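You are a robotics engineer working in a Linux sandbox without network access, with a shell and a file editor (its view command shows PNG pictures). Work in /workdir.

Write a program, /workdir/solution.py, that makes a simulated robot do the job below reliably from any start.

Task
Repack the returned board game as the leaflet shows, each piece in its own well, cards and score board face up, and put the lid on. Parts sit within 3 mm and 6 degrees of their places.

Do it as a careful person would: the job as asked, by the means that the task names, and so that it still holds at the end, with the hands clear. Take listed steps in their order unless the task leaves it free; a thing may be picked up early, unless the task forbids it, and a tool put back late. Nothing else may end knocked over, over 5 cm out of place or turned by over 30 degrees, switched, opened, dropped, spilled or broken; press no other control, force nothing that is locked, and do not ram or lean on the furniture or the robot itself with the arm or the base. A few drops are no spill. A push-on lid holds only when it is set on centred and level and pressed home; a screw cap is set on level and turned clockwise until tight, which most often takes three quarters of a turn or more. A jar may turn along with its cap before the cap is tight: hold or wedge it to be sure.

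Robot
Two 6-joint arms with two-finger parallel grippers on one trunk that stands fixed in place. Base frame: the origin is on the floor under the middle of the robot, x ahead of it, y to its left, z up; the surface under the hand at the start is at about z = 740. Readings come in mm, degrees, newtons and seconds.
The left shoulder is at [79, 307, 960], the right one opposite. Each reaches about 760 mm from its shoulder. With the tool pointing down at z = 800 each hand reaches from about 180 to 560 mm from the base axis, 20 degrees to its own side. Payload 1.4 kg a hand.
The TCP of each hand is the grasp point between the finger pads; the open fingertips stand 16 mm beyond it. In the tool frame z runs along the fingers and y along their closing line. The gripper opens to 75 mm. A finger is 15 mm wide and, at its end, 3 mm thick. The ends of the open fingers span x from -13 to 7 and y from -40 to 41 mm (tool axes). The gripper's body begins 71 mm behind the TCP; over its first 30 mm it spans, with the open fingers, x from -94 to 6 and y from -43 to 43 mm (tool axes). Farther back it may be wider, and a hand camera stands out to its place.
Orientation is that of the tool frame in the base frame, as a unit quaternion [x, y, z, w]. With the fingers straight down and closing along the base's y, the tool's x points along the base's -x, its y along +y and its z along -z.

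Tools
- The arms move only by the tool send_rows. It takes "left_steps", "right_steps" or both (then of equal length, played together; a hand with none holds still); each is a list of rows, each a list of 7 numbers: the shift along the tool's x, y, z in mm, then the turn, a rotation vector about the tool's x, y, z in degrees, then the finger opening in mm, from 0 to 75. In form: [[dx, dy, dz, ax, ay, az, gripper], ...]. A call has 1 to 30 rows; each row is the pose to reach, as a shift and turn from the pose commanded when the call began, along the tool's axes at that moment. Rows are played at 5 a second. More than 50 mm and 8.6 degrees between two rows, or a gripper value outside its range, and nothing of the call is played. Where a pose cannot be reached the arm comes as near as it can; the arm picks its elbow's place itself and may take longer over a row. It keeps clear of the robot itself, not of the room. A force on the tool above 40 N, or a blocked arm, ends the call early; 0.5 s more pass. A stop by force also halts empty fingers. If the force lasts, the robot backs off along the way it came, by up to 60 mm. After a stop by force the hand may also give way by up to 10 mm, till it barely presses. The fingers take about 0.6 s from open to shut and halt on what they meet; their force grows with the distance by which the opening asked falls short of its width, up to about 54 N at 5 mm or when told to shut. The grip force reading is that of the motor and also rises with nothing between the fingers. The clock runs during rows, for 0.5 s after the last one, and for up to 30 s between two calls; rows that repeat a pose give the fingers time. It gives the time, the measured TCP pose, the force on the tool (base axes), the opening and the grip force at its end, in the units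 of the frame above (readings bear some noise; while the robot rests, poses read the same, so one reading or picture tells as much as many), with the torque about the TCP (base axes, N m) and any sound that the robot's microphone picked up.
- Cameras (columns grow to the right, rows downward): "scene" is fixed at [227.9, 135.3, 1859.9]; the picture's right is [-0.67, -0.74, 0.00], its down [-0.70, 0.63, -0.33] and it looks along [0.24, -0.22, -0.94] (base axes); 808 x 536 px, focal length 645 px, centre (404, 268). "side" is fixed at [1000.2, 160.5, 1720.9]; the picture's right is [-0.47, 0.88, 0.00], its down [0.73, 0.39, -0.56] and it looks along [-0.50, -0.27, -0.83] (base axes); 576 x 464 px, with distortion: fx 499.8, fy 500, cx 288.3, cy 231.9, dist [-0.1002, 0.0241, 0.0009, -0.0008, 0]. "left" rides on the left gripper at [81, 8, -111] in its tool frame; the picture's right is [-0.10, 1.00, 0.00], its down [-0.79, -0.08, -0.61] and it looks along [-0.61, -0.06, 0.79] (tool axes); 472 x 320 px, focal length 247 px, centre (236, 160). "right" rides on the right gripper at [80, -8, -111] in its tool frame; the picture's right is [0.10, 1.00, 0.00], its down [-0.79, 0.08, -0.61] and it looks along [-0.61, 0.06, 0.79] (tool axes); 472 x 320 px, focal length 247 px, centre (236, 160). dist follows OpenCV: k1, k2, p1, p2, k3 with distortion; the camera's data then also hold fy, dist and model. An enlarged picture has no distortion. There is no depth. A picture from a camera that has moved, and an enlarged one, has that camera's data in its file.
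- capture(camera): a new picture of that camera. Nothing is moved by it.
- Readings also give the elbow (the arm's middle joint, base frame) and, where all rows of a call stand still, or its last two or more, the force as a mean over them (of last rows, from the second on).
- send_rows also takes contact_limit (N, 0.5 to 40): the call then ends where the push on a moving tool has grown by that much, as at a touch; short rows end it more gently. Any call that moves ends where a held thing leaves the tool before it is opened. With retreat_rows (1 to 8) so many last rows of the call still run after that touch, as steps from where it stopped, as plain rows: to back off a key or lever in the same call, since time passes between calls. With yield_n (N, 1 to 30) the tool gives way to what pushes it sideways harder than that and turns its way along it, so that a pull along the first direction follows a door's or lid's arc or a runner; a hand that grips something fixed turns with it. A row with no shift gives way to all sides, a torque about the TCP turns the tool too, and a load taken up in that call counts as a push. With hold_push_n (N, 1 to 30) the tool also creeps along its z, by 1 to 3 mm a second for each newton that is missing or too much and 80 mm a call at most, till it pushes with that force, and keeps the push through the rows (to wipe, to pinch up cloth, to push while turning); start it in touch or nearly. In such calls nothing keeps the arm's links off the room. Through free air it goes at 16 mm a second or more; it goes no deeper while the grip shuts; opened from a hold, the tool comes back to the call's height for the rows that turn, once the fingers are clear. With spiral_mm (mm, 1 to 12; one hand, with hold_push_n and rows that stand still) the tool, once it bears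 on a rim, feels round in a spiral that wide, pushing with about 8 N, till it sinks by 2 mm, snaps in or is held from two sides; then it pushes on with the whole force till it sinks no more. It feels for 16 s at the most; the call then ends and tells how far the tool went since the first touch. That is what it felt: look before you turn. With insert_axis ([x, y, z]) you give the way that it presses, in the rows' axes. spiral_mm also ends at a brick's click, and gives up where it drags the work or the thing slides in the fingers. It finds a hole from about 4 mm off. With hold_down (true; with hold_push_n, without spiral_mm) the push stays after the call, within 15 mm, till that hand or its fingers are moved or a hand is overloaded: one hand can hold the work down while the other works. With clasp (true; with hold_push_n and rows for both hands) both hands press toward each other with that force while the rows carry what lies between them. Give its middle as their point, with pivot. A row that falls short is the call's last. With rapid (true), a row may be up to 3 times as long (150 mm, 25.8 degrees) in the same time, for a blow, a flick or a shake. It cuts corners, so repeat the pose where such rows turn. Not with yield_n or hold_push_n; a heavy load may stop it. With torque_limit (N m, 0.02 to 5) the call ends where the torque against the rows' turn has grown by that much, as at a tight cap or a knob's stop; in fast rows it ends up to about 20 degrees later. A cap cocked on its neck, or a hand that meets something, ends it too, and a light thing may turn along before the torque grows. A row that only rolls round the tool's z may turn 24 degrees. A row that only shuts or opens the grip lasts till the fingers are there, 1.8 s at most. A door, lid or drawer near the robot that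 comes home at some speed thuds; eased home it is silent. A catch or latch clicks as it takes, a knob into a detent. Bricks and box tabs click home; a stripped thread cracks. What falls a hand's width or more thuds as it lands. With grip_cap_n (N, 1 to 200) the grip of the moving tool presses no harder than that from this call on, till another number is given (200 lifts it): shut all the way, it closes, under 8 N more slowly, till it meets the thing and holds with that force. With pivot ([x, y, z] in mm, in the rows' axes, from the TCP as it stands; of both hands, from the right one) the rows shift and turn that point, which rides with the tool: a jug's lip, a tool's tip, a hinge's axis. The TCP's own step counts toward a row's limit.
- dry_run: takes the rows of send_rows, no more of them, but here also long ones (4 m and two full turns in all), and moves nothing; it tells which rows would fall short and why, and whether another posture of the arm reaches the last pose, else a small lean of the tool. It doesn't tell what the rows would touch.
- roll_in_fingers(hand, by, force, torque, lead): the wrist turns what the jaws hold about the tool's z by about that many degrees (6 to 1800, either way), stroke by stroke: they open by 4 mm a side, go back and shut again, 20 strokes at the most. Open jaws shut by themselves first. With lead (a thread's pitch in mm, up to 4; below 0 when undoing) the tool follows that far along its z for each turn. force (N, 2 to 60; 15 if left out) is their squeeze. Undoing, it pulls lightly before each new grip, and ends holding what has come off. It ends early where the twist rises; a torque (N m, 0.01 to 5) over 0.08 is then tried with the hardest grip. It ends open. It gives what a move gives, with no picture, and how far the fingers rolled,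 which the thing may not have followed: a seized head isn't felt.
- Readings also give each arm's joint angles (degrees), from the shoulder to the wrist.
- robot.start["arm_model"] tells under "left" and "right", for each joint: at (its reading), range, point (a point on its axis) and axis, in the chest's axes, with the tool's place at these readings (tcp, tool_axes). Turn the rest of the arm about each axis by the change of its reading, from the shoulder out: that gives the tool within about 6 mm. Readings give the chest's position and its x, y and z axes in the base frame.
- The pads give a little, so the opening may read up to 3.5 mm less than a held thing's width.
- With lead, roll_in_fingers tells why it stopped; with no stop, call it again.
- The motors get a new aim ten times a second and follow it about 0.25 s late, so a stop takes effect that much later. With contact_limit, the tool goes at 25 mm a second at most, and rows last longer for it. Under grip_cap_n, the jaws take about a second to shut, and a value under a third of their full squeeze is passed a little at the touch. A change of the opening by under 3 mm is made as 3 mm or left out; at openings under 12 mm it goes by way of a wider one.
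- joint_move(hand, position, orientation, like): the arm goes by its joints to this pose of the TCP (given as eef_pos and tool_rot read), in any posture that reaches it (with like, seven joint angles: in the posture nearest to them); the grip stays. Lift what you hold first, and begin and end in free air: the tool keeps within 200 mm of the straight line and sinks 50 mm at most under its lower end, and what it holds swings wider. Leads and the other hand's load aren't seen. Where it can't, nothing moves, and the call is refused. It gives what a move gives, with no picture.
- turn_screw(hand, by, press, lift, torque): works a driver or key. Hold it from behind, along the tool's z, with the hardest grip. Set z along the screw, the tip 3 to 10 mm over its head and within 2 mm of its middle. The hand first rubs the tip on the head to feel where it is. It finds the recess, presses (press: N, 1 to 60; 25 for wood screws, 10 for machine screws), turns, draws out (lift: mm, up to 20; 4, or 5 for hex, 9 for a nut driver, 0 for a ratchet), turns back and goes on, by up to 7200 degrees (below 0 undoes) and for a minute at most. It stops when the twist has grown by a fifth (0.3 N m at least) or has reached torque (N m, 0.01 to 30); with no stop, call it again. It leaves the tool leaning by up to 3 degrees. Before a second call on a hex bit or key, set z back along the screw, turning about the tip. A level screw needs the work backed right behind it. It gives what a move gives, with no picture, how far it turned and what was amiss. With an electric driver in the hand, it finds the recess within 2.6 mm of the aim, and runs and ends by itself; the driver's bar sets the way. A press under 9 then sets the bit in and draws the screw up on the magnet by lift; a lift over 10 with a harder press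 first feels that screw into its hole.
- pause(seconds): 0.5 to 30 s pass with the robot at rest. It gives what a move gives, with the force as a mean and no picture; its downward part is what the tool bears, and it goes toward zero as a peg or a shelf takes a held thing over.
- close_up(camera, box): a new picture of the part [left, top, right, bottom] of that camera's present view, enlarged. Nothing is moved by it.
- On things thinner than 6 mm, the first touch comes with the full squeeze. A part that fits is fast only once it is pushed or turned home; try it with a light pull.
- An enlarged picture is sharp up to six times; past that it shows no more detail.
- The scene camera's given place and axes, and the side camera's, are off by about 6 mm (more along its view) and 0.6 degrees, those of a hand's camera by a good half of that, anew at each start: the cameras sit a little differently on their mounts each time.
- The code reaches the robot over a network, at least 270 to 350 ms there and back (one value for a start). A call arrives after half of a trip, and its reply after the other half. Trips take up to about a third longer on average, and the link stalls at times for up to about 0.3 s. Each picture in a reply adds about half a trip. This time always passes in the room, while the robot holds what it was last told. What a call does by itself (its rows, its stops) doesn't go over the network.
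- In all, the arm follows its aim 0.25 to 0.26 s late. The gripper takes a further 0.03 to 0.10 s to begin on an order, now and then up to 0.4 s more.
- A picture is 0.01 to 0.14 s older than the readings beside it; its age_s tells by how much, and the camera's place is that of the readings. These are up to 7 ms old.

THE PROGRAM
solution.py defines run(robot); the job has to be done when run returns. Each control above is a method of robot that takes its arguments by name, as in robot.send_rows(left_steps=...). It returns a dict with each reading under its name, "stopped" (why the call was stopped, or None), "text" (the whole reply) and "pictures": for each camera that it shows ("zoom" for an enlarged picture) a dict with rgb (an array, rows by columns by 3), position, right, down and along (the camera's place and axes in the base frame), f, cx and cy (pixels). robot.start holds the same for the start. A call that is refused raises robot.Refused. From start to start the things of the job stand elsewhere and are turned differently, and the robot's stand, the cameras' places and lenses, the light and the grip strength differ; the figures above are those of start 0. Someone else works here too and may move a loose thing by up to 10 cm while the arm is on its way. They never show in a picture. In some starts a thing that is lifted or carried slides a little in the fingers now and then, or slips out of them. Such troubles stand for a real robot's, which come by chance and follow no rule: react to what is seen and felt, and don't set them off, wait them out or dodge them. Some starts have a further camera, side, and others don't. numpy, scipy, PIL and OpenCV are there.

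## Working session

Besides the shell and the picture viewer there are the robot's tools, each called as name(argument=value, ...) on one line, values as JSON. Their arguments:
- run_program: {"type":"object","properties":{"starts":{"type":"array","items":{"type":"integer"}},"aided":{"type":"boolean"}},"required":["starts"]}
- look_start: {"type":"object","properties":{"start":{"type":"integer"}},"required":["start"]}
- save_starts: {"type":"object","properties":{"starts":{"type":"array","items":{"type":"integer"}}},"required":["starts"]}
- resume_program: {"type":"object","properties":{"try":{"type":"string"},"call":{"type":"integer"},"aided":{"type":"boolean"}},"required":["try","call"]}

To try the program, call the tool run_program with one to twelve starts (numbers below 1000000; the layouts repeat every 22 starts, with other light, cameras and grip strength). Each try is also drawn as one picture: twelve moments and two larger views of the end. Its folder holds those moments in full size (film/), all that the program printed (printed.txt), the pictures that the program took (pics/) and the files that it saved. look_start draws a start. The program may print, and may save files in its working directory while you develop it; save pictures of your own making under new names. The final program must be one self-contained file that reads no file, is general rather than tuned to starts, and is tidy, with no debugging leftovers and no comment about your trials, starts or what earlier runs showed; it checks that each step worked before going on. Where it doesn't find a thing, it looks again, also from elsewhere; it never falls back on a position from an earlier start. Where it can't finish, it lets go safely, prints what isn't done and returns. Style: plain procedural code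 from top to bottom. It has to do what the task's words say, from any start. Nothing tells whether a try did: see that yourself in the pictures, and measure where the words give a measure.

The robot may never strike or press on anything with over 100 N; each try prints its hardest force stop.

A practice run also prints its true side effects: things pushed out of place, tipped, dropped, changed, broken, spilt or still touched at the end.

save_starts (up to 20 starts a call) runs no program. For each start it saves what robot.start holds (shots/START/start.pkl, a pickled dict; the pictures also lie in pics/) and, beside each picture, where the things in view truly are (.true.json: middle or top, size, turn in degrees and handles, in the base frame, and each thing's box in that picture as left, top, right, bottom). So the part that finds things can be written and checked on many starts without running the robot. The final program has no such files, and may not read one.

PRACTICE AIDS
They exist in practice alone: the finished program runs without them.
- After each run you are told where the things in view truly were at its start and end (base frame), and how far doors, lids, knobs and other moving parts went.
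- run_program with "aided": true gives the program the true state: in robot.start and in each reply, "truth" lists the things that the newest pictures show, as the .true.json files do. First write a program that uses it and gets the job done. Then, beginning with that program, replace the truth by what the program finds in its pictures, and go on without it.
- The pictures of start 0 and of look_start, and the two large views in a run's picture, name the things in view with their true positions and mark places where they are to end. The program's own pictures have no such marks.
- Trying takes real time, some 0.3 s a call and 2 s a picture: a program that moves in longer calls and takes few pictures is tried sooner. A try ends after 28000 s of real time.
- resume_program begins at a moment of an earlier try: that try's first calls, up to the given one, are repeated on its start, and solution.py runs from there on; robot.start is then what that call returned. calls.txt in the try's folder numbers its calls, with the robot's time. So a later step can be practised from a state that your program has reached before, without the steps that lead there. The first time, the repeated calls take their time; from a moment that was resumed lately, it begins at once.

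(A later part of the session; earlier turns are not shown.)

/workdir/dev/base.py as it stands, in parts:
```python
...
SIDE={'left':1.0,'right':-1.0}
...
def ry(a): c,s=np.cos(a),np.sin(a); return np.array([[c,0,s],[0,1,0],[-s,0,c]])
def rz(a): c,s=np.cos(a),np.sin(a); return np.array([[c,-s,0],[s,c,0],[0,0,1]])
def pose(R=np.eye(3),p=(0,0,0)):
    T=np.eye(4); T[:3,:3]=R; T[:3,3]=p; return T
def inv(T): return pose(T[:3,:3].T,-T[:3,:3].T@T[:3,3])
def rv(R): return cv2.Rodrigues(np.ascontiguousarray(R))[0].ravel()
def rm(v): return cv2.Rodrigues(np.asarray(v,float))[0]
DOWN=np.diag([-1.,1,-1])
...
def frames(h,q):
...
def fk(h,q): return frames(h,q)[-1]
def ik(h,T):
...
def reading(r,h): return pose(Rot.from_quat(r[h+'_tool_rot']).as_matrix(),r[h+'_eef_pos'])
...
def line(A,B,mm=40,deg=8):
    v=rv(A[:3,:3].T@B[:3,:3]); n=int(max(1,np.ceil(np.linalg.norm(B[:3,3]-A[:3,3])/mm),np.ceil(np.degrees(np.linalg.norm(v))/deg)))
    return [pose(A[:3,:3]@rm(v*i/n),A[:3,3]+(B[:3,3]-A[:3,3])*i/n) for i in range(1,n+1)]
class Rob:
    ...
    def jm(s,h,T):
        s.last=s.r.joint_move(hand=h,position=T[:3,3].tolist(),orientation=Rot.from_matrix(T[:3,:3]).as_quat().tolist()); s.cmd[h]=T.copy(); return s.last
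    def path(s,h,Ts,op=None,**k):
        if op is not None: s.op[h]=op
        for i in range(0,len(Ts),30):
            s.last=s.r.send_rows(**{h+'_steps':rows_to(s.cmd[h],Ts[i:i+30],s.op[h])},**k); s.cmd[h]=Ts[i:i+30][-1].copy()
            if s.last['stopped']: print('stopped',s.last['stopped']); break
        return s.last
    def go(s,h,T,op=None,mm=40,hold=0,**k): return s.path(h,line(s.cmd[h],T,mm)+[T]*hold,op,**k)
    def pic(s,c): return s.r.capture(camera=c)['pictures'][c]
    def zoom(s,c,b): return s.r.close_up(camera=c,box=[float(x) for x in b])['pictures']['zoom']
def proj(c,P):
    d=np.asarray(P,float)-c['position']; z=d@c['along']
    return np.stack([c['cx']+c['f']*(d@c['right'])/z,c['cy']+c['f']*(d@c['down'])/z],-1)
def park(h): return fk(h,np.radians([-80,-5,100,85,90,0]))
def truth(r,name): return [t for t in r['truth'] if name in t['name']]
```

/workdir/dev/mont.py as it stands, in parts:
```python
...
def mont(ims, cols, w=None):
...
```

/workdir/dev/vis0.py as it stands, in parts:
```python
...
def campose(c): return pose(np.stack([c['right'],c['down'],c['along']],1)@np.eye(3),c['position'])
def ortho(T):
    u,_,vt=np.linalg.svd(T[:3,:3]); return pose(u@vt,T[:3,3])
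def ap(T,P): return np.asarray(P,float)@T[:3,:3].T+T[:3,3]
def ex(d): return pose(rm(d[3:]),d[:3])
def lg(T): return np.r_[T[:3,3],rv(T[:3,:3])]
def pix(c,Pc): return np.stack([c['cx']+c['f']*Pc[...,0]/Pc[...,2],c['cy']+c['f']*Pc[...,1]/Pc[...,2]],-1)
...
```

View /workdir/v/a.png

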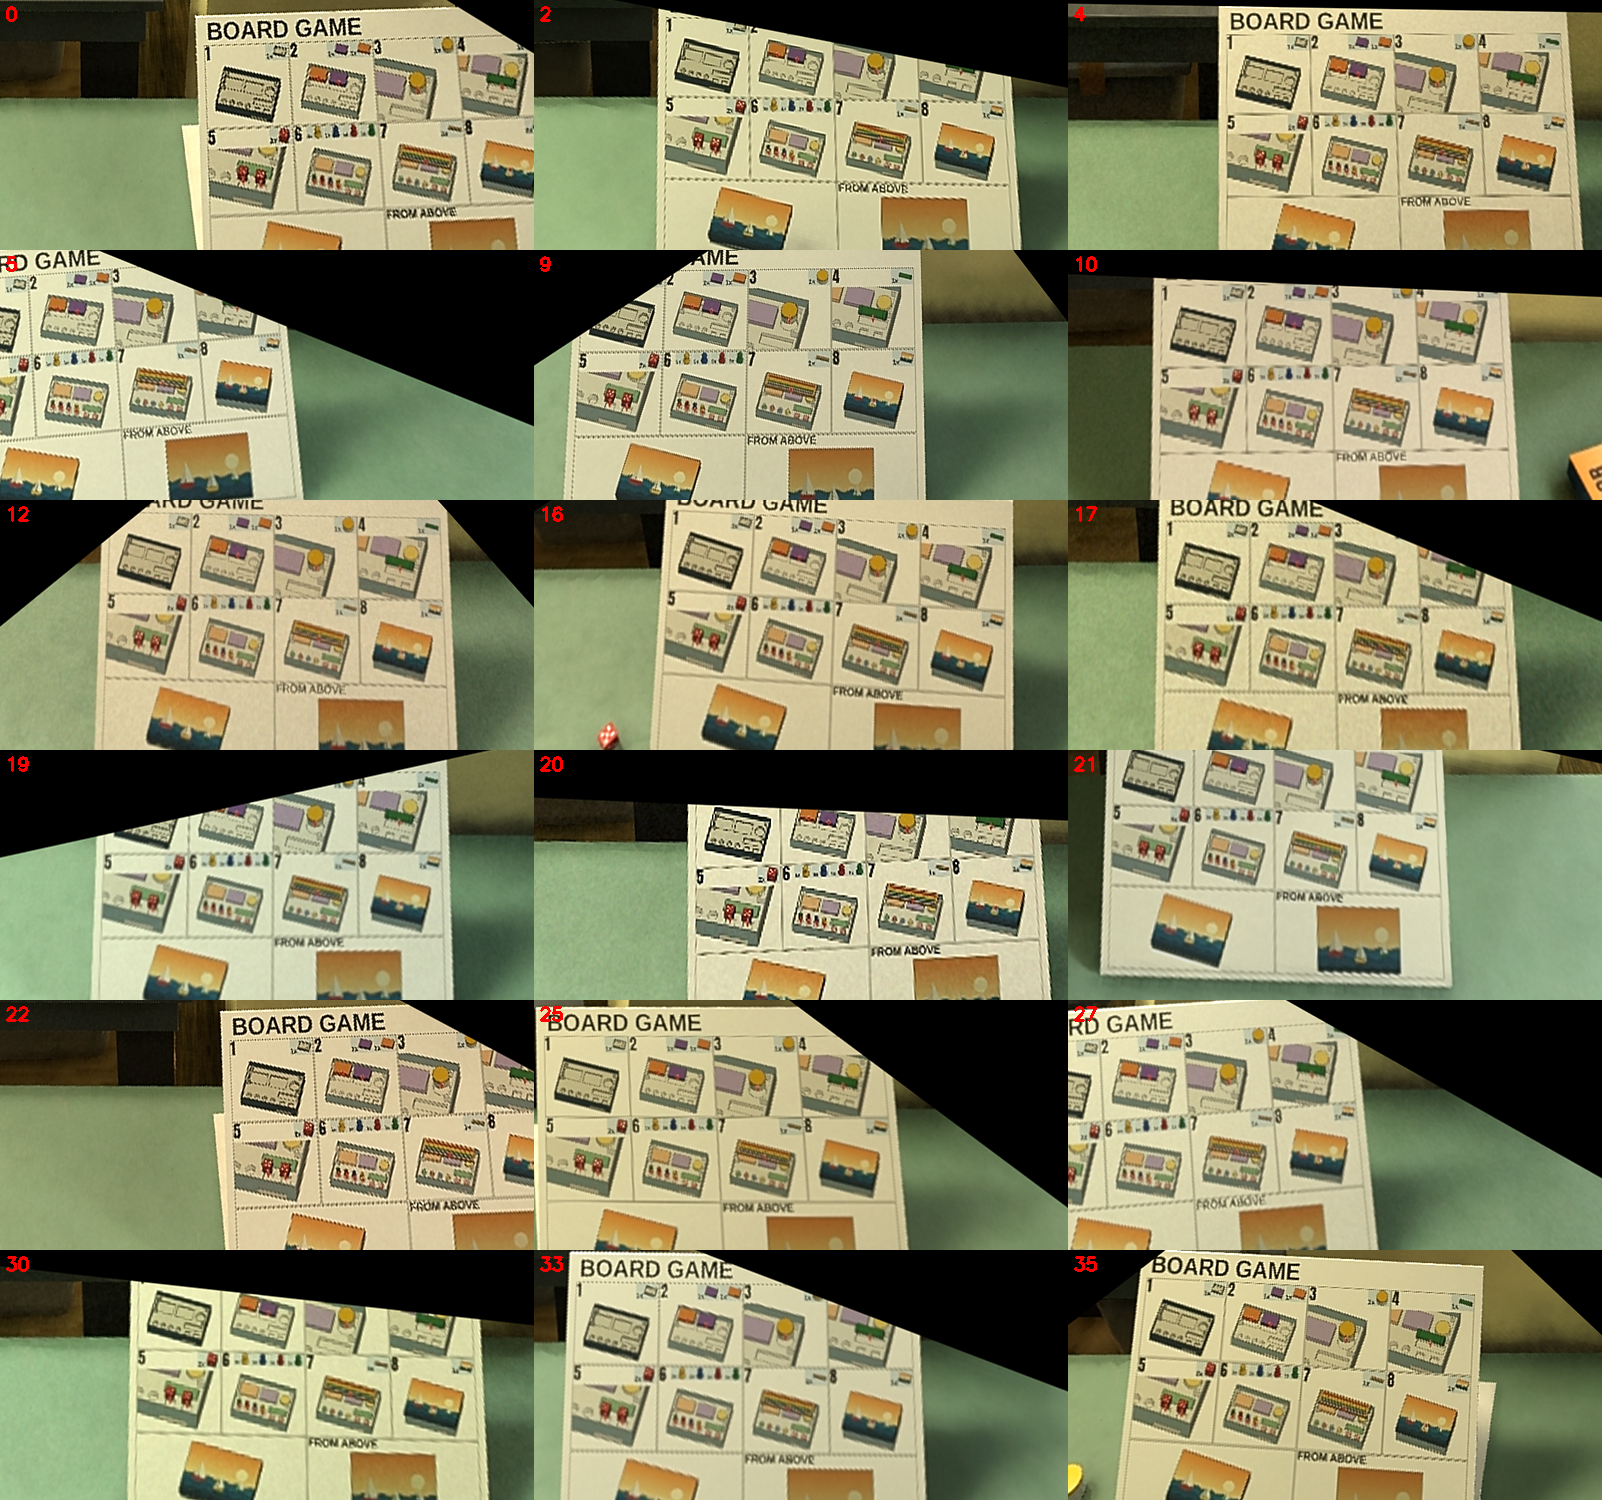

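```bash
cd /workdir; cat > solution.py <<'E'
import sys; sys.path.insert(0,'/workdir/dev')
from base import *
def run(robot):
    R=Rob(robot); out={'v':[],'f':[],'g':[]}
    for h in SIDE: R.jm(h,park(h))
    r=robot.capture(camera='scene'); tr=r['truth']
    def look(h,t,p,w,tilt=20,az=None):
        az=np.arctan2(p[1]-300*SIDE[h],p[0]-60) if az is None else az
        Rm=rz(az)@ry(np.radians(-tilt))@DOWN
        T=pose(Rm,np.array(p)-Rm@[0,0,85]); R.jm(h,T)
        c=R.pic(h); u=proj(c,p); z=R.zoom(h,[u[0]-w*1.475,u[1]-w,u[0]+w*1.475,u[1]+w]); out['v'].append((t,c,z))
    for t in tr:
        if t['centre'][:2] in ([515,106],[479,172],[491,374],[387,75],[389,201]): look('left',t,t['centre'],{'sand timer':65,'card pack':60}.get(t['name'],36),25 if 'timer' not in t['name'] else 10)
    R.jm('left',park('left'))
    b=truth(r,'box')[0]; B=pose(rz(np.radians(b['yaw'])),(*b['centre'][:2],740))
    look('right',b,(B@[95,32,40,1])[:3],70,0); look('right',b,(B@[50,-30,22,1])[:3],70,0)
    # fingers of the right hand: own camera, and seen by the left camera
    T=pose(rz(np.radians(60))@DOWN,(380,-20,900)); R.jm('right',T)
    for op in (75,40,20,0):
        R.go('right',T,op,hold=5); w=max(45,op*.8+10); out['f'].append((R.last['right_gripper_width'],reading(R.last,'right'),R.pic('right'),R.zoom('right',[236-w*1.475,150-w,236+w*1.475,150+w])))
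    R.go('right',T,20,hold=5)
    T=pose(rz(np.radians(35))@DOWN,(370,-30,900)); R.go('right',T,20,hold=1)
    Rm=rz(np.radians(-55))@ry(np.radians(-50))@DOWN; L=pose(Rm,np.array([370,-30,925])-Rm@[-70,0,90]); R.jm('left',L)
    out['g'].append((reading(R.last,'right'),R.pic('left'),R.zoom('left',[236-100,160-85,236+100,160+50])))
    pickle.dump(out,open('data.pkl','wb'))
E
```

```text
(no output)
```

run_program(starts=[18], aided=true)

```text
start 18: the program crashed; ended at 19 s after 20 calls; force stops 0; side effects: none; picture: runs/008_start18/film.png
truly, at the start (base frame, mm): blue game box middle [413.0, -58.0, 764.0], turned 11.0 degrees; game pawn middle [515.0, 106.0, 756.0], turned 36.0 degrees; game pawn middle [640.0, 43.0, 756.0], turned -170.0 degrees; game pawn middle [314.0, 286.0, 756.0], turned 8.0 degrees; game pawn middle [531.0, 294.0, 756.0], turned 124.0 degrees; game die middle [387.0, 75.0, 749.0], turned 54.0 degrees; game die middle [575.0, 147.0, 749.0], turned 41.0 degrees; sand timer middle [479.0, 172.0, 775.0], turned -115.0 degrees; token tub middle [491.0, 374.0, 753.0], turned -122.0 degrees; card pack middle [389.0, 201.0, 749.0], turned -171.0 degrees; card pack middle [653.0, 287.0, 749.0], turned 153.0 degrees; score board middle [364.0, -389.0, 746.0], turned 157.0 degrees; picture lid middle [572.0, -299.0, 756.0], turned -86.0 degrees
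truly, at the end (base frame, mm): blue game box middle [413.0, -58.0, 764.0], turned 11.0 degrees; game pawn middle [515.0, 106.0, 756.0], turned 36.0 degrees; game pawn middle [640.0, 43.0, 756.0], turned -170.0 degrees; game pawn middle [314.0, 286.0, 756.0], turned 8.0 degrees; game pawn middle [531.0, 294.0, 756.0], turned 124.0 degrees; game die middle [387.0, 75.0, 749.0], turned 54.0 degrees; game die middle [575.0, 147.0, 749.0], turned 41.0 degrees; sand timer middle [479.0, 172.0, 775.0], turned -115.0 degrees; token tub middle [491.0, 374.0, 753.0], turned -122.0 degrees; card pack middle [389.0, 201.0, 749.0], turned -171.0 degrees; card pack middle [653.0, 287.0, 749.0], turned 153.0 degrees; score board middle [364.0, -389.0, 746.0], turned 157.0 degrees; picture lid middle [572.0, -299.0, 756.0], turned -86.0 degrees
Traceback (most recent call last):
  File "solution.py", line 16, in run
    look('right',b,(B@[95,32,40,1])[:3],70,0); look('right',b,(B@[50,-30,22,1])[:3],70,0)
    ~~~~^^^^^^^^^^^^^^^^^^^^^^^^^^^^^^^^^^^^^
  File "solution.py", line 10, in look
    T=pose(Rm,np.array(p)-Rm@[0,0,85]); R.jm(h,T)
                                        ~~~~^^^^^
  File "/workdir/dev/base.py", line 53, in jm
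    s.last=s.r.joint_move(hand=h,position=T[:3,3].tolist(),orientation=Rot.from_matrix(T[:3,:3]).as_quat().tolist()); s.cmd[h]=T.copy(); return s.last
           ~~~~~~~~~~~~~~^^^^^^^^^^^^^^^^^^^^^^^^^^^^^^^^^^^^^^^^^^^^^^^^^^^^^^^^^^^^^^^^^^^^^^^^^^^^^^^^^^^^^^^^^^^
Refused: it found no way there; nothing moved
```

```bash
cd /workdir; python3 - <<'E'
import sys,os; sys.path.insert(0,'/workdir/dev')
from base import *; from mont import mont
D=pickle.load(open('runs/'+sorted(os.listdir('runs'))[-1]+'/data.pkl','rb'))
print([f[0] for f in D['f']])
cv2.imwrite('v/a.png',mont([v[2]['rgb'][...,::-1] for v in D['v']]+[f[3]['rgb'][...,::-1] for f in D['f']]+[g[2]['rgb'][...,::-1] for g in D['g']],3))
E
```

```text
Traceback (most recent call last):
  File "<stdin>", line 3, in <module>
FileNotFoundError: [Errno 2] No such file or directory: 'runs/008_start18/data.pkl'
```

View /workdir/v/a.png

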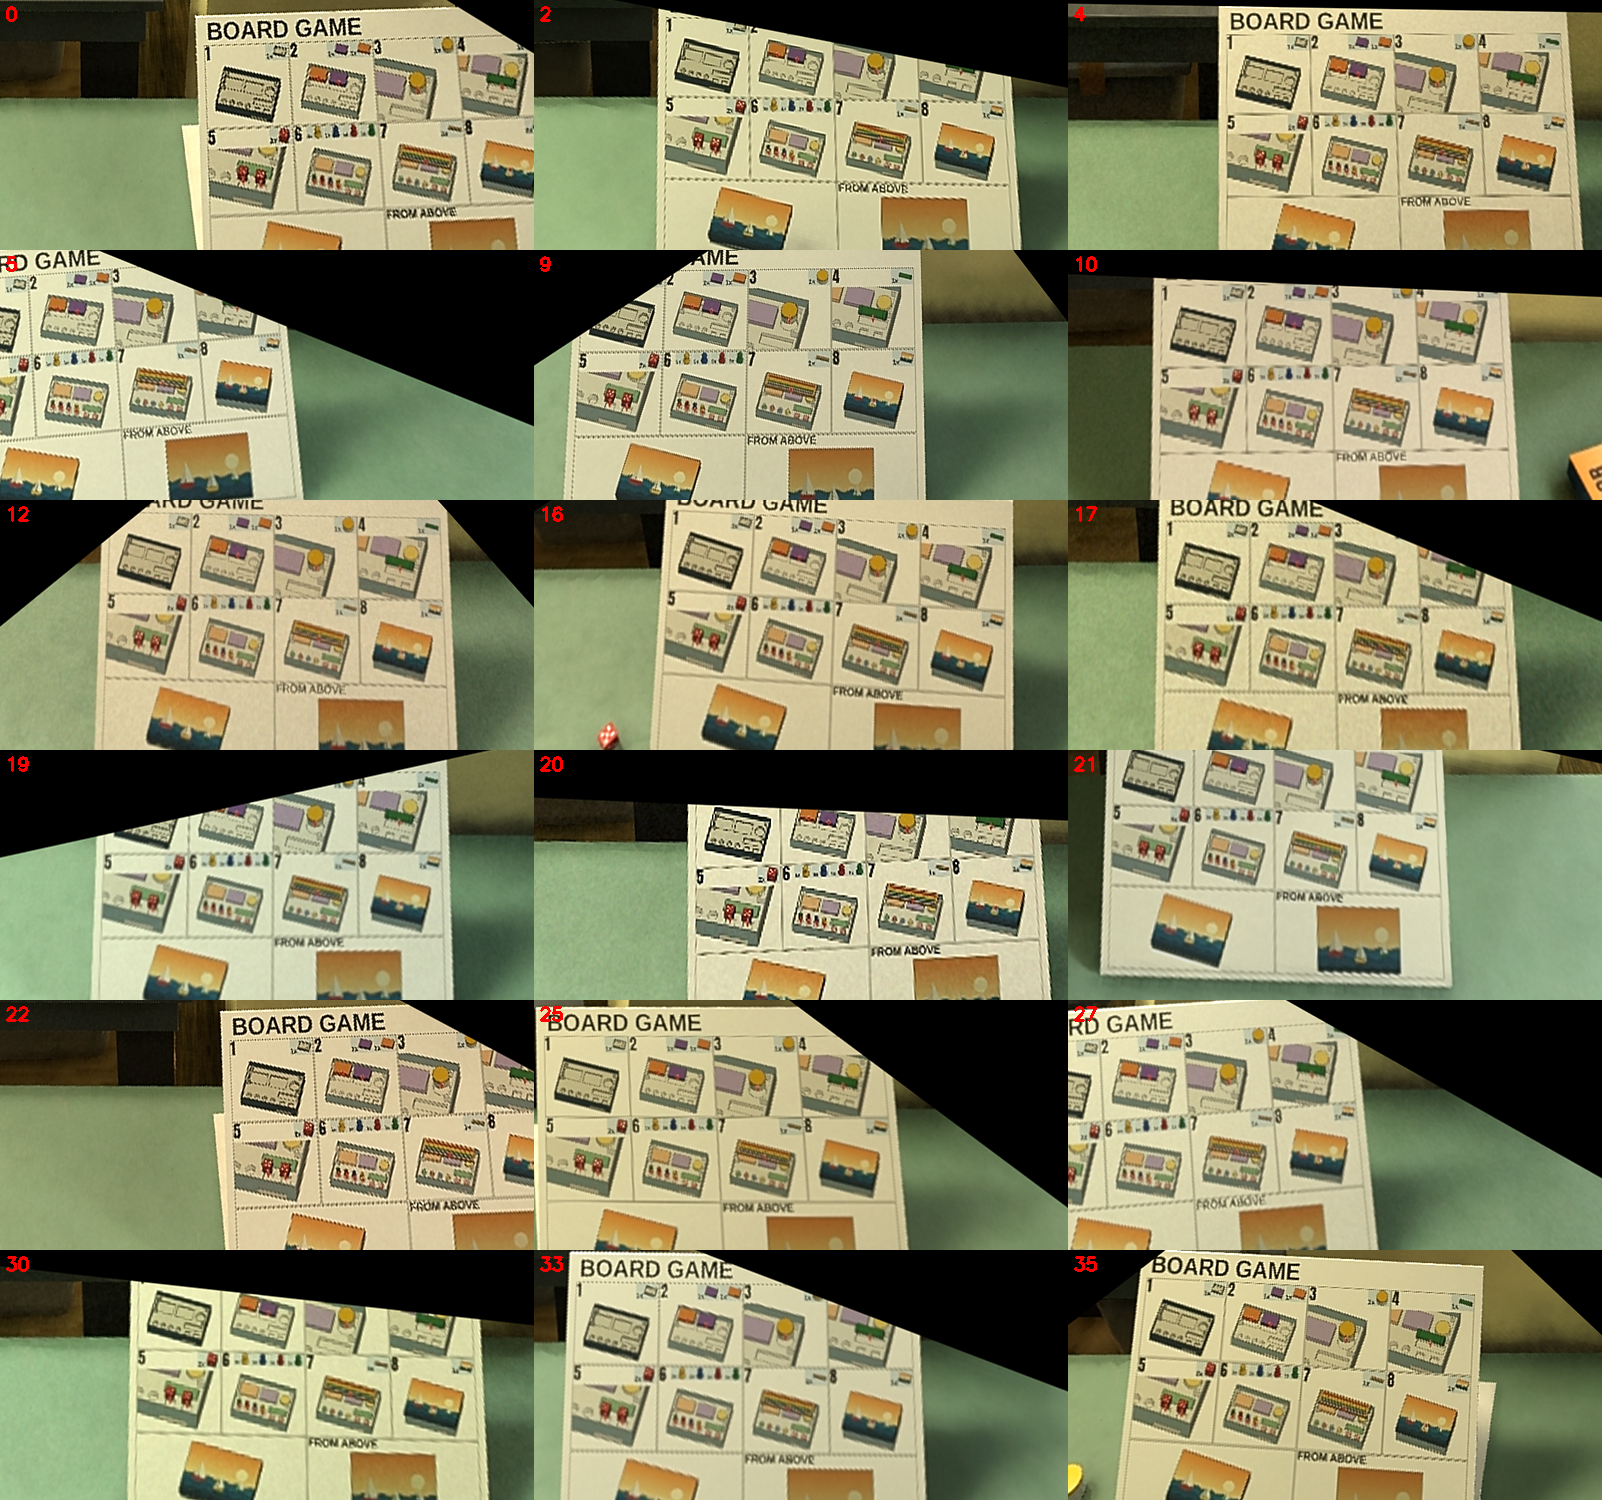

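```bash
cd /workdir; sed -i "s/\[:3\],70,0)/[:3],70,15)/g" solution.py; python3 - <<'E'
import sys; sys.path.insert(0,'/workdir/dev')
from base import *
Rm=rz(np.radians(-55))@ry(np.radians(-50))@DOWN; L=pose(Rm,np.array([370,-30,925])-Rm@[-70,0,90]); print(L[:3,3],np.degrees(ik('left',L)))
for a,t,o in ((-55,52,[45,0,75]),(-55,60,[40,0,90])):
    Rm=rz(np.radians(a))@ry(np.radians(-t))@DOWN; cam=np.array([370,-30,925])-Rm@[-.61,0,.79]*260; L=pose(Rm,cam-Rm@[80,8,-111]); print(L[:3,3],cam,np.degrees(ik('left',L)))
E
python3 - <<'E'
s=open('/workdir/solution.py').read()
s=s.replace("Rm=rz(np.radians(-55))@ry(np.radians(-50))@DOWN; L=pose(Rm,np.array([370,-30,925])-Rm@[-70,0,90])","pickle.dump(out,open('data.pkl','wb')); Rm=rz(np.radians(-55))@ry(np.radians(-52))@DOWN; L=pose(Rm,np.array([370,-30,925])-Rm@[-.61,0,.79]*260-Rm@[80,8,-111])")
s=s.replace("[236-100,160-85,236+100,160+50]","[236-80,160-40,236+80,160+68]")
open('/workdir/solution.py','w').write(s)
E
```

```text
[304.65  63.33 929.23] [ 39.62 -14.17 140.68   4.52  78.28 -10.03]
[293.02  65.99 921.18] [221.16 182.57 926.48] [ 40.65 -16.99 146.05  -0.17  78.73  -8.95]
[294.01  64.57 904.13] [222.49 180.67 890.35] [ 39.55 -16.14 156.44 -19.38  76.67  -7.87]
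```

run_program(starts=[18], aided=true)

```text
start 18: the program ran to its end; ended at 45 s after 43 calls; force stops 0; side effects: none; picture: runs/009_start18/film.png
truly, at the start (base frame, mm): blue game box middle [413.0, -58.0, 764.0], turned 11.0 degrees; game pawn middle [515.0, 106.0, 756.0], turned 36.0 degrees; game pawn middle [640.0, 43.0, 756.0], turned -170.0 degrees; game pawn middle [314.0, 286.0, 756.0], turned 8.0 degrees; game pawn middle [531.0, 294.0, 756.0], turned 124.0 degrees; game die middle [387.0, 75.0, 749.0], turned 54.0 degrees; game die middle [575.0, 147.0, 749.0], turned 41.0 degrees; sand timer middle [479.0, 172.0, 775.0], turned -115.0 degrees; token tub middle [491.0, 374.0, 753.0], turned -122.0 degrees; card pack middle [389.0, 201.0, 749.0], turned -171.0 degrees; card pack middle [653.0, 287.0, 749.0], turned 153.0 degrees; score board middle [364.0, -389.0, 746.0], turned 157.0 degrees; picture lid middle [572.0, -299.0, 756.0], turned -86.0 degrees
truly, at the end (base frame, mm): blue game box middle [413.0, -58.0, 764.0], turned 11.0 degrees; game pawn middle [515.0, 106.0, 756.0], turned 36.0 degrees; game pawn middle [640.0, 43.0, 756.0], turned -170.0 degrees; game pawn middle [314.0, 286.0, 756.0], turned 8.0 degrees; game pawn middle [531.0, 294.0, 756.0], turned 124.0 degrees; game die middle [387.0, 75.0, 749.0], turned 54.0 degrees; game die middle [575.0, 147.0, 749.0], turned 41.0 degrees; sand timer middle [479.0, 172.0, 775.0], turned -115.0 degrees; token tub middle [491.0, 374.0, 753.0], turned -122.0 degrees; card pack middle [389.0, 201.0, 749.0], turned -171.0 degrees; card pack middle [653.0, 287.0, 749.0], turned 153.0 degrees; score board middle [364.0, -389.0, 746.0], turned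 157.0 degrees; picture lid middle [572.0, -299.0, 756.0], turned -86.0 degrees; leaflet middle [816.0, -65.0, 873.0], turned -94.0 degrees
```

```bash
cd /workdir; python3 - <<'E'
import sys,os; sys.path.insert(0,'/workdir/dev')
from base import *; from mont import mont
D=pickle.load(open('runs/'+sorted(os.listdir('runs'))[-1]+'/data.pkl','rb'))
print([f[0] for f in D['f']])
cv2.imwrite('v/c.png',mont([v[2]['rgb'][...,::-1] for v in D['v']]+[f[3]['rgb'][...,::-1] for f in D['f']]+[g[2]['rgb'][...,::-1] for g in D['g']],3))
E
```

```text
[75.1, 40.0, 20.0, 0.0]
```

View /workdir/v/c.png

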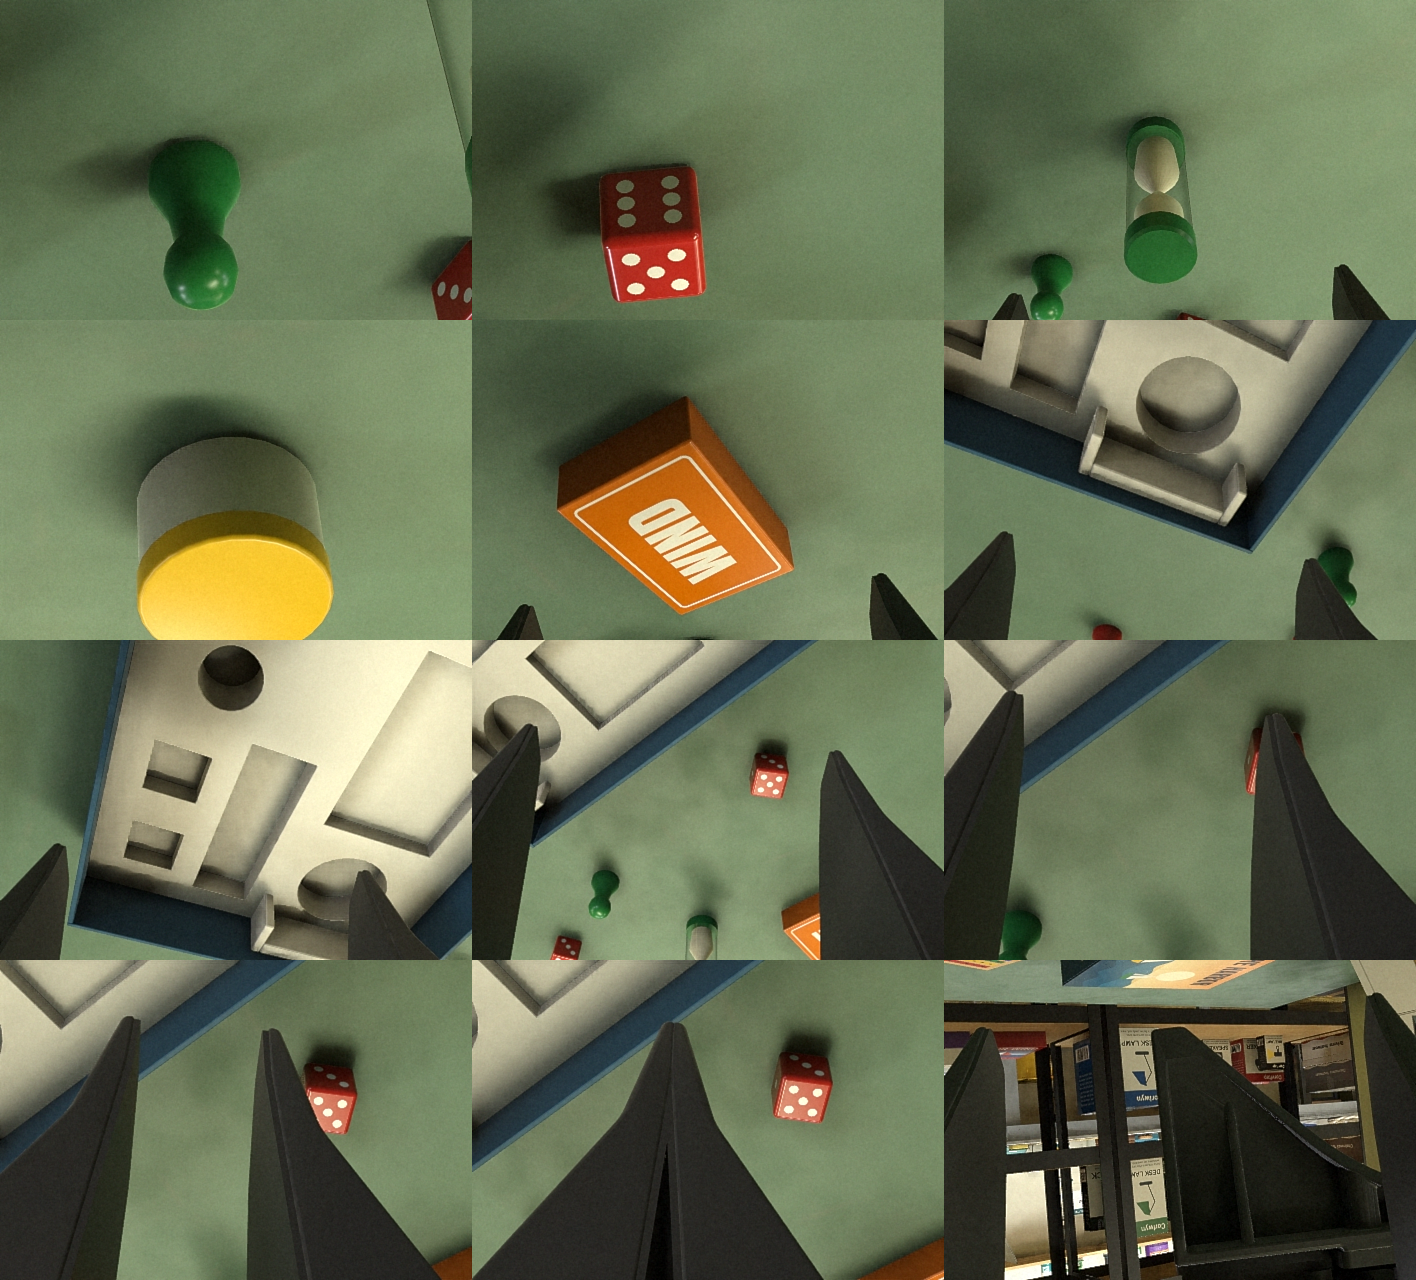

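```bash
cd /workdir; cat > dev/t5.py <<'E'
import sys,os; sys.path.insert(0,'/workdir/dev')
from vis0 import *; from mont import mont
D=pickle.load(open('runs/009_start18/data.pkl','rb'))
cal={'left':(np.radians([-0.72,0.11,0.6,2.06,2.02,-0.4]),[2.95,0.04,2.01,-0.16,0.31,0.01]),'right':(np.radians([-0.66,0.03,0.49,0.25,0.63,2.68]),[-3.31,6.77,-2.27,0.06,0.39,0])}
def true(h,M): return fk(h,ik(h,M)+cal[h][0])
M,c,z=D['g'][0]
nom={'left':pose(np.array([[-.097,.995,0],[-.787,-.077,-.612],[-.609,-.059,.791]]).T,(80,8,-110.6)),'right':pose(np.array([[.098,.995,0],[-.787,.078,-.612],[-.609,.060,.791]]).T,(80,-8,-110.6))}
d=lambda h: ex(np.array(cal[h][1])*[1,1,1,.0175,.0175,.0175])
L=ortho(campose(z))@inv(ortho(nom['left'])); C=true('left',L)@d('left')@ortho(nom['left']); T=inv(C)@true('right',M)
print('cam in right tool',inv(T)[:3,3])
k=7; xs,zs=np.meshgrid(np.arange(20,-100,-1/k),np.arange(25,-90,-1/k))
U=pix(z,ap(T,np.stack([xs,np.full_like(xs,11),zs],-1))).astype(np.float32)
im=cv2.remap(z['rgb'][...,::-1],U[...,0]-.5,U[...,1]-.5,cv2.INTER_CUBIC); im=(255*(im/255.)**.5).astype(np.uint8)
for x in range(10,-100,-10): cv2.line(im,((20-x)*k,0),((20-x)*k,900),(0,0,255) if x else (0,255,255),1); cv2.putText(im,str(x),((20-x)*k+2,12),0,.4,(0,255,255))
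for x in range(20,-90,-10): cv2.line(im,(0,(25-x)*k),(900,(25-x)*k),(0,0,255) if x else (0,255,255),1); cv2.putText(im,str(x),(2,(25-x)*k-2),0,.4,(0,255,255))
# front face of the shut fingers, on the plane x=6
op,M,c,z=D['f'][3]; T=inv(d('right')@ortho(nom['right']))
ys,zs=np.meshgrid(np.arange(-30,30,1/k),np.arange(25,-90,-1/k)); P=ap(T,np.stack([np.full_like(ys,6),ys,zs],-1))
ims=[]
for cc in (z,c):
    U=pix(cc,P).astype(np.float32); ims.append(cv2.remap(cc['rgb'][...,::-1],U[...,0]-.5,U[...,1]-.5,cv2.INTER_CUBIC))
i2=np.where(ims[0].sum(-1,keepdims=True)>30,ims[0],ims[1]); i2=(255*(i2/255.)**.5).astype(np.uint8)
for x in range(-20,30,10): cv2.line(i2,((30+x)*k,0),((30+x)*k,900),(0,0,255),1) if x else 0
for x in range(20,-90,-10): cv2.line(i2,(0,(25-x)*k),(900,(25-x)*k),(0,0,255) if x else (0,255,255),1)
cv2.imwrite('v/a.png',np.hstack([im,i2]))
E
python3 dev/t5.py
```

```text
cam in right tool [  9.44 277.81 -25.59]
```

View /workdir/v/a.png

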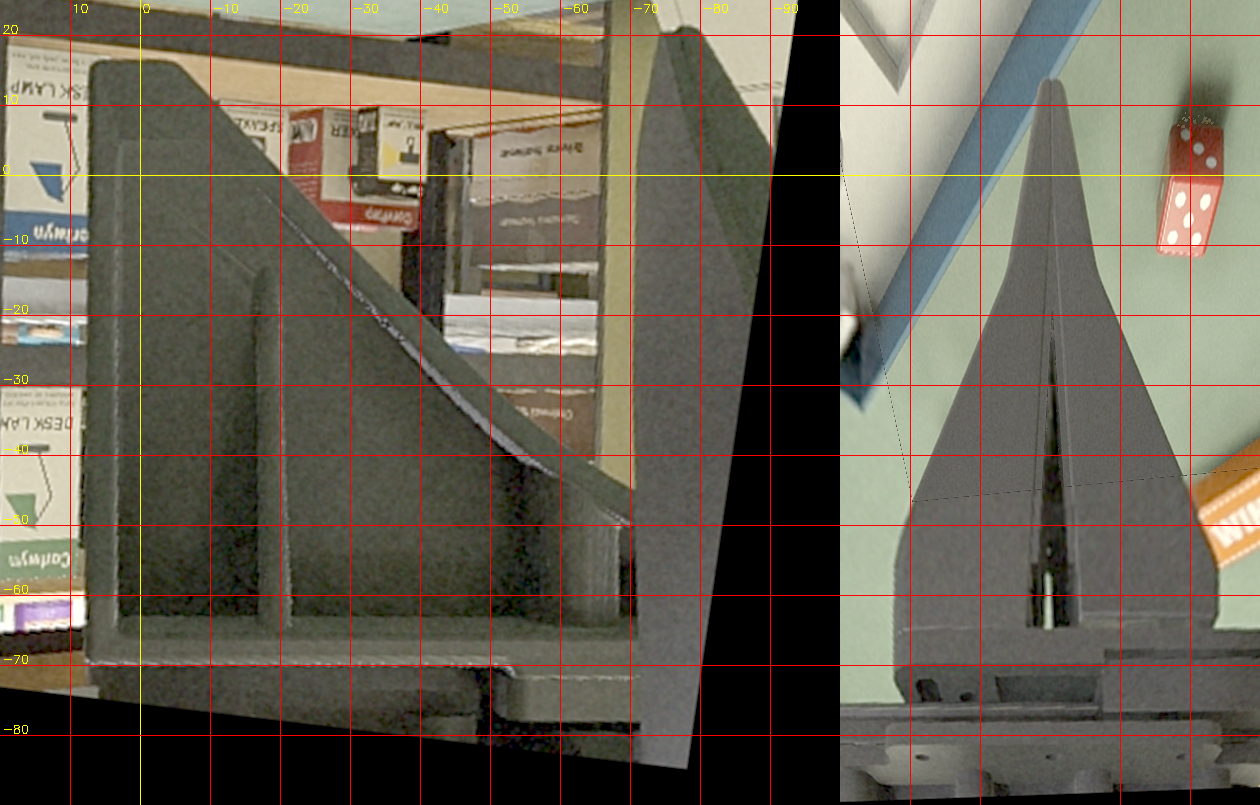

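```bash
cd /workdir; cat > dev/t6.py <<'E'
import sys,os; sys.path.insert(0,'/workdir/dev')
from vis0 import *
from scipy.optimize import least_squares
res=pickle.load(open('dev/fit1.pkl','rb')); data=pickle.load(open('dev/kin1.pkl','rb'))
AX=[2,1,1,1,0,2]
def jac(h,q):
    F=frames(h,q); s=SIDE[h]; sg=[-s,1,1,1,s,s]; p=F[-1][:3,3]
    return np.array([np.r_[np.cross(sg[j]*F[j][:3,AX[j]],(p-F[j][:3,3])/1000),sg[j]*F[j][:3,AX[j]]] for j in range(6)])
for (s,h),(Q,Y,dirs,tau,QC) in data.items():
    V=[v for v in res[s][1] if v[0]==h]
    Tt=np.array([lg(inv(reading(v[2],h))@ortho(campose(v[3]))) for v in V]); print(s,h,'mount',Tt.mean(0).round(4).tolist(),'sd',Tt.std(0)*[1,1,1,57,57,57])
    te=np.array([jac(h,q)@np.r_[v[2][h+'_wrist_force'],v[2][h+'_moment']] for q,v in zip(Q,V)])
    e=np.degrees(Q-QC)
    print('  tau sd',te.std(0),'corr with err',np.array([np.corrcoef(te[:,j],e[:,j])[0,1] for j in range(6)]),'kp',np.array([np.polyfit(np.radians(e[:,j]),te[:,j],1)[0] for j in range(6)]))
    Hs=[v[5]['H'] for v in V]; Tct=inv(ortho(campose(V[0][3])))@reading(V[0][2],h)
    def run(name,fe):
        nf=len(fe)
        def f(p):
            dq=np.zeros_like(Q)
            for (j,x),a in zip(fe,p[12:]): dq[:,j]+=a*x
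            R=[]
            for q,y in zip(Q+np.radians(dq),Y):
                m=ex(p[:6]*[1,1,1,.0175,.0175,.0175])@fk(h,q)@ex(p[6:12]*[1,1,1,.0175,.0175,.0175])
                y=y@ex([0,0,70,0,0,0]); m=m@ex([0,0,70,0,0,0])
                R.append(np.r_[y[:3,3]-m[:3,3],np.degrees(rv(y[:3,:3]@m[:3,:3].T))*2])
            return np.r_[np.ravel(R),p[:6]/[3,3,1,.1,.1,.5]*.5,p[6:12]/[4,4,4,.4,.4,.4]*.5,p[12:]/3*.5]
        o=least_squares(f,np.zeros(12+nf)); r=o.fun[:len(Q)*6].reshape(-1,6)/[1,1,1,2,2,2]
        print('  ',name,'rms',np.sqrt((r**2).mean(0)),'|',o.x[18:]); return r
    one=np.ones(len(Q)); off=[(j,one) for j in range(6)]; gr=[(j,tau[:,j]) for j in (1,2,3,4)]
    run('grav',off+gr)
    run('dir ',off+gr+[(j,dirs[:,j]) for j in range(6)])
    run('tau ',off+gr+[(j,te[:,j]) for j in range(6)])
    run('err ',off+gr+[(j,e[:,j]) for j in range(6)])
    run('tanh',off+gr+[(j,te[:,j]) for j in range(6)]+[(j,np.tanh((te[:,j]+tau[:,j])/[.2,.2,.2,.05,.05,.05][j])) for j in (0,3,4,5)])
E
python3 dev/t6.py
```

```text
9 left mount [80.3573, 8.3621, -111.1417, -0.4969, -0.548, 1.5999] sd [0.59 0.51 0.42 0.12 0.11 0.12]
  tau sd [0.51 0.71 2.03 1.61 0.16 0.24] corr with err [ 0.44 -0.5   0.38 -0.54  0.3   0.48] kp [  82.03  -64.99  133.68 -106.2     4.79   12.19]
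   grav rms [0.69 0.74 1.05 0.29 0.28 0.17] | [0.01 0.07 0.91 0.37]
   dir  rms [0.45 0.64 0.97 0.28 0.27 0.12] | [ 0.02  0.07  0.77  0.18 -0.13 -0.07  0.01 -0.05 -0.11  0.01]
   tau  rms [0.64 0.72 0.99 0.29 0.28 0.16] | [ 0.02  0.04  0.91  0.25  0.04  0.01 -0.03  0.01  0.43 -0.14]
   err  rms [0.58 0.79 1.01 0.29 0.28 0.14] | [ 0.02  0.06  0.82  0.21  0.35  0.17  0.21  0.16  0.11 -0.05]
   tanh rms [0.62 0.72 1.01 0.29 0.28 0.14] | [ 0.02  0.04  0.91 -0.01 -0.04  0.01 -0.03  0.02 -0.01 -0.4   0.08 -0.02  0.09  0.09]
9 right mount [80.0467, -8.0509, -109.8702, -0.5326, -0.4835, 1.4135] sd [0.37 0.84 0.43 0.15 0.14 0.15]
  tau sd [0.6  0.72 2.08 1.71 0.15 0.26] corr with err [ 0.08 -0.55  0.21 -0.43  0.49  0.28] kp [ 24.06 -64.67  66.77 -97.97   7.45   8.21]
   grav rms [0.87 0.97 0.71 0.27 0.22 0.15] | [ 0.1  -0.16  0.75  0.63]
   dir  rms [0.47 0.67 0.56 0.26 0.2  0.1 ] | [ 0.08 -0.06  0.52  0.34 -0.16 -0.05  0.01 -0.02 -0.07  0.01]
   tau  rms [0.85 0.94 0.59 0.27 0.23 0.13] | [ 0.11 -0.18  0.74  0.5   0.02  0.04 -0.06  0.05  0.36 -0.16]
   err  rms [0.86 0.86 0.63 0.28 0.22 0.13] | [ 0.12 -0.17  0.63  0.72  0.47  0.15  0.13  0.14 -0.03  0.03]
   tanh rms [0.85 0.94 0.59 0.27 0.23 0.13] | [ 0.11 -0.18  0.74  0.52  0.01  0.04 -0.06  0.04  0.36 -0.13  0.01  0.01 -0.   -0.01]
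18 left mount [80.0896, 7.6216, -110.8865, -0.4969, -0.5468, 1.6032] sd [0.44 0.65 0.32 0.11 0.11 0.13]
  tau sd [0.42 0.86 2.01 1.67 0.16 0.23] corr with err [-0.19 -0.33  0.17 -0.43  0.3   0.23] kp [-53.05 -53.53  59.47 -96.26   5.15   6.36]
   grav rms [0.78 0.83 0.85 0.22 0.2  0.18] | [ 0.07 -0.04  0.93  1.56]
   dir  rms [0.41 0.55 0.77 0.19 0.16 0.1 ] | [ 0.06  0.03  0.79  1.1  -0.15 -0.06  0.02 -0.03 -0.07 -0.06]
   tau  rms [0.7  0.87 0.79 0.21 0.19 0.19] | [ 0.08 -0.03  0.93  1.48  0.02  0.07 -0.05  0.01  0.19  0.07]
   err  rms [0.65 0.75 0.79 0.22 0.19 0.14] | [ 0.08 -0.08  0.89  2.    0.75  0.14  0.22  0.17 -0.14  0.13]
   tanh rms [0.69 0.86 0.8  0.21 0.18 0.19] | [ 0.08 -0.03  0.94  1.07 -0.05  0.08 -0.05  0.01 -0.12  0.23  0.05  0.01  0.09 -0.06]
18 right mount [80.8634, -8.0191, -110.2632, -0.5345, -0.4851, 1.4163] sd [0.3  0.35 0.29 0.11 0.11 0.17]
  tau sd [0.38 0.74 1.93 1.49 0.15 0.19] corr with err [ 0.09 -0.14  0.19 -0.56  0.24  0.49] kp [  21.17  -21.02   85.01 -123.64    4.07    8.88]
   grav rms [0.76 0.93 0.74 0.32 0.21 0.21] | [0.07 0.16 0.78 1.21]
   dir  rms [0.44 0.43 0.56 0.31 0.17 0.1 ] | [ 0.06  0.26  0.7   0.58 -0.16 -0.09 -0.01 -0.02 -0.11 -0.1 ]
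   tau  rms [0.55 0.76 0.61 0.34 0.21 0.21] | [ 0.09  0.17  0.84  1.29  0.08  0.07 -0.07  0.06  0.81  0.08]
   err  rms [0.69 0.85 0.56 0.32 0.19 0.15] | [0.06 0.19 0.79 0.27 0.54 0.36 0.21 0.08 0.26 0.17]
   tanh rms [0.56 0.68 0.61 0.34 0.21 0.21] | [ 0.09  0.19  0.91  1.09 -0.2   0.08 -0.08  0.    0.56  0.21  0.14  0.1   0.04 -0.04]
```

```bash
cd /workdir; cat > solution.py <<'E'
import sys; sys.path.insert(0,'/workdir/dev')
from base import *
def run(robot):
    R=Rob(robot); out=[]
    h='right'; R.jm('left',park('left'))
    def log(tag,T): out.append((tag,T.copy(),R.cmd[h].copy(),reading(R.last,h),R.last['clock']))
    rng=np.random.default_rng(0)
    T0=pose(rz(.6)@ry(-.1)@DOWN,(420,-20,860)); R.jm(h,T0)
    for k in range(2):
        T=pose(rm(rng.normal(0,.1,3)),rng.normal(0,10,3)); T=T0@T; R.go(h,T); log('settle',T)
        for i in range(5): R.last=robot.pause(seconds=.5); log('settle',T)
    def tgt(): return T0@pose(rm(rng.normal(0,.005,3)),rng.normal(0,2,3))
    for k in range(12):
        T=tgt(); R.go(h,T,hold=3); log('plain',T)
    for k in range(8):
        T=tgt(); C=T.copy()
        for i in range(4):
            R.go(h,C,hold=3); log('int%d'%i,T); C=C.copy(); C[:3,3]+=.7*(T[:3,3]-reading(R.last,h)[:3,3])
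    for name,A,n,rep in (('dith1',[.4,.9,-.9,1.2,1.2,1.2],10,1),('dith2',[.4,.7,-.7,1.,1.2,1.2],7,2),('dith3',[.3,.6,.6,.9,1.,1.],20,1)):
        for k in range(10):
            T=tgt(); q=ik(h,T); Ts=[fk(h,q+np.radians(A)*(-1)**i*(1-i/n)) for i in range(n) for _ in range(rep)]
            R.path(h,Ts+[T]*3); log(name,T)
    for name,n in (('side4',4),('side8',8)):
        for k in range(10):
            T=tgt(); U=T.copy(); U[2,3]+=12; qu=ik(h,U)+np.radians([.6,0,0,0,1.5,1.5]); q=ik(h,T)
            R.path(h,[fk(h,qu)]*3+[fk(h,qu+(q-qu)*i/n) for i in range(1,n+1)]+[T]*3); log(name,T)
    for k in range(4):
        U=T0.copy(); U[2,3]+=10; R.go(h,U,hold=2)
        for i in range(10):
            U[2,3]-=2; R.go(h,U,hold=1); log('down',U)
    pickle.dump(out,open('data.pkl','wb'))
E
```

```text
(no output)
```

run_program(starts=[18])

```text
start 18: the program ran to its end; ended at 338 s after 152 calls; force stops 0; side effects: none; picture: runs/010_start18/film.png
truly, at the start (base frame, mm): blue game box middle [413.0, -58.0, 764.0], turned 11.0 degrees; game pawn middle [515.0, 106.0, 756.0], turned 36.0 degrees; game pawn middle [640.0, 43.0, 756.0], turned -170.0 degrees; game pawn middle [314.0, 286.0, 756.0], turned 8.0 degrees; game pawn middle [531.0, 294.0, 756.0], turned 124.0 degrees; game die middle [387.0, 75.0, 749.0], turned 54.0 degrees; game die middle [575.0, 147.0, 749.0], turned 41.0 degrees; sand timer middle [479.0, 172.0, 775.0], turned -115.0 degrees; token tub middle [491.0, 374.0, 753.0], turned -122.0 degrees; card pack middle [389.0, 201.0, 749.0], turned -171.0 degrees; card pack middle [653.0, 287.0, 749.0], turned 153.0 degrees; score board middle [364.0, -389.0, 746.0], turned 157.0 degrees; picture lid middle [572.0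, -299.0, 756.0], turned -86.0 degrees
truly, at the end (base frame, mm): blue game box middle [413.0, -58.0, 764.0], turned 11.0 degrees; game pawn middle [515.0, 106.0, 756.0], turned 36.0 degrees; game pawn middle [640.0, 43.0, 756.0], turned -170.0 degrees; game pawn middle [314.0, 286.0, 756.0], turned 8.0 degrees; game pawn middle [531.0, 294.0, 756.0], turned 124.0 degrees; game die middle [387.0, 75.0, 749.0], turned 54.0 degrees; game die middle [575.0, 147.0, 749.0], turned 41.0 degrees; sand timer middle [479.0, 172.0, 775.0], turned -115.0 degrees; token tub middle [491.0, 374.0, 753.0], turned -122.0 degrees; card pack middle [389.0, 201.0, 749.0], turned -171.0 degrees; card pack middle [653.0, 287.0, 749.0], turned 153.0 degrees; score board middle [364.0, -389.0, 746.0], turned 157.0 degrees; picture lid middle [572.0, -299.0, 756.0], turned -86.0 degrees; leaflet middle [816.0, -65.0, 873.0], turned -94.0 degrees
```

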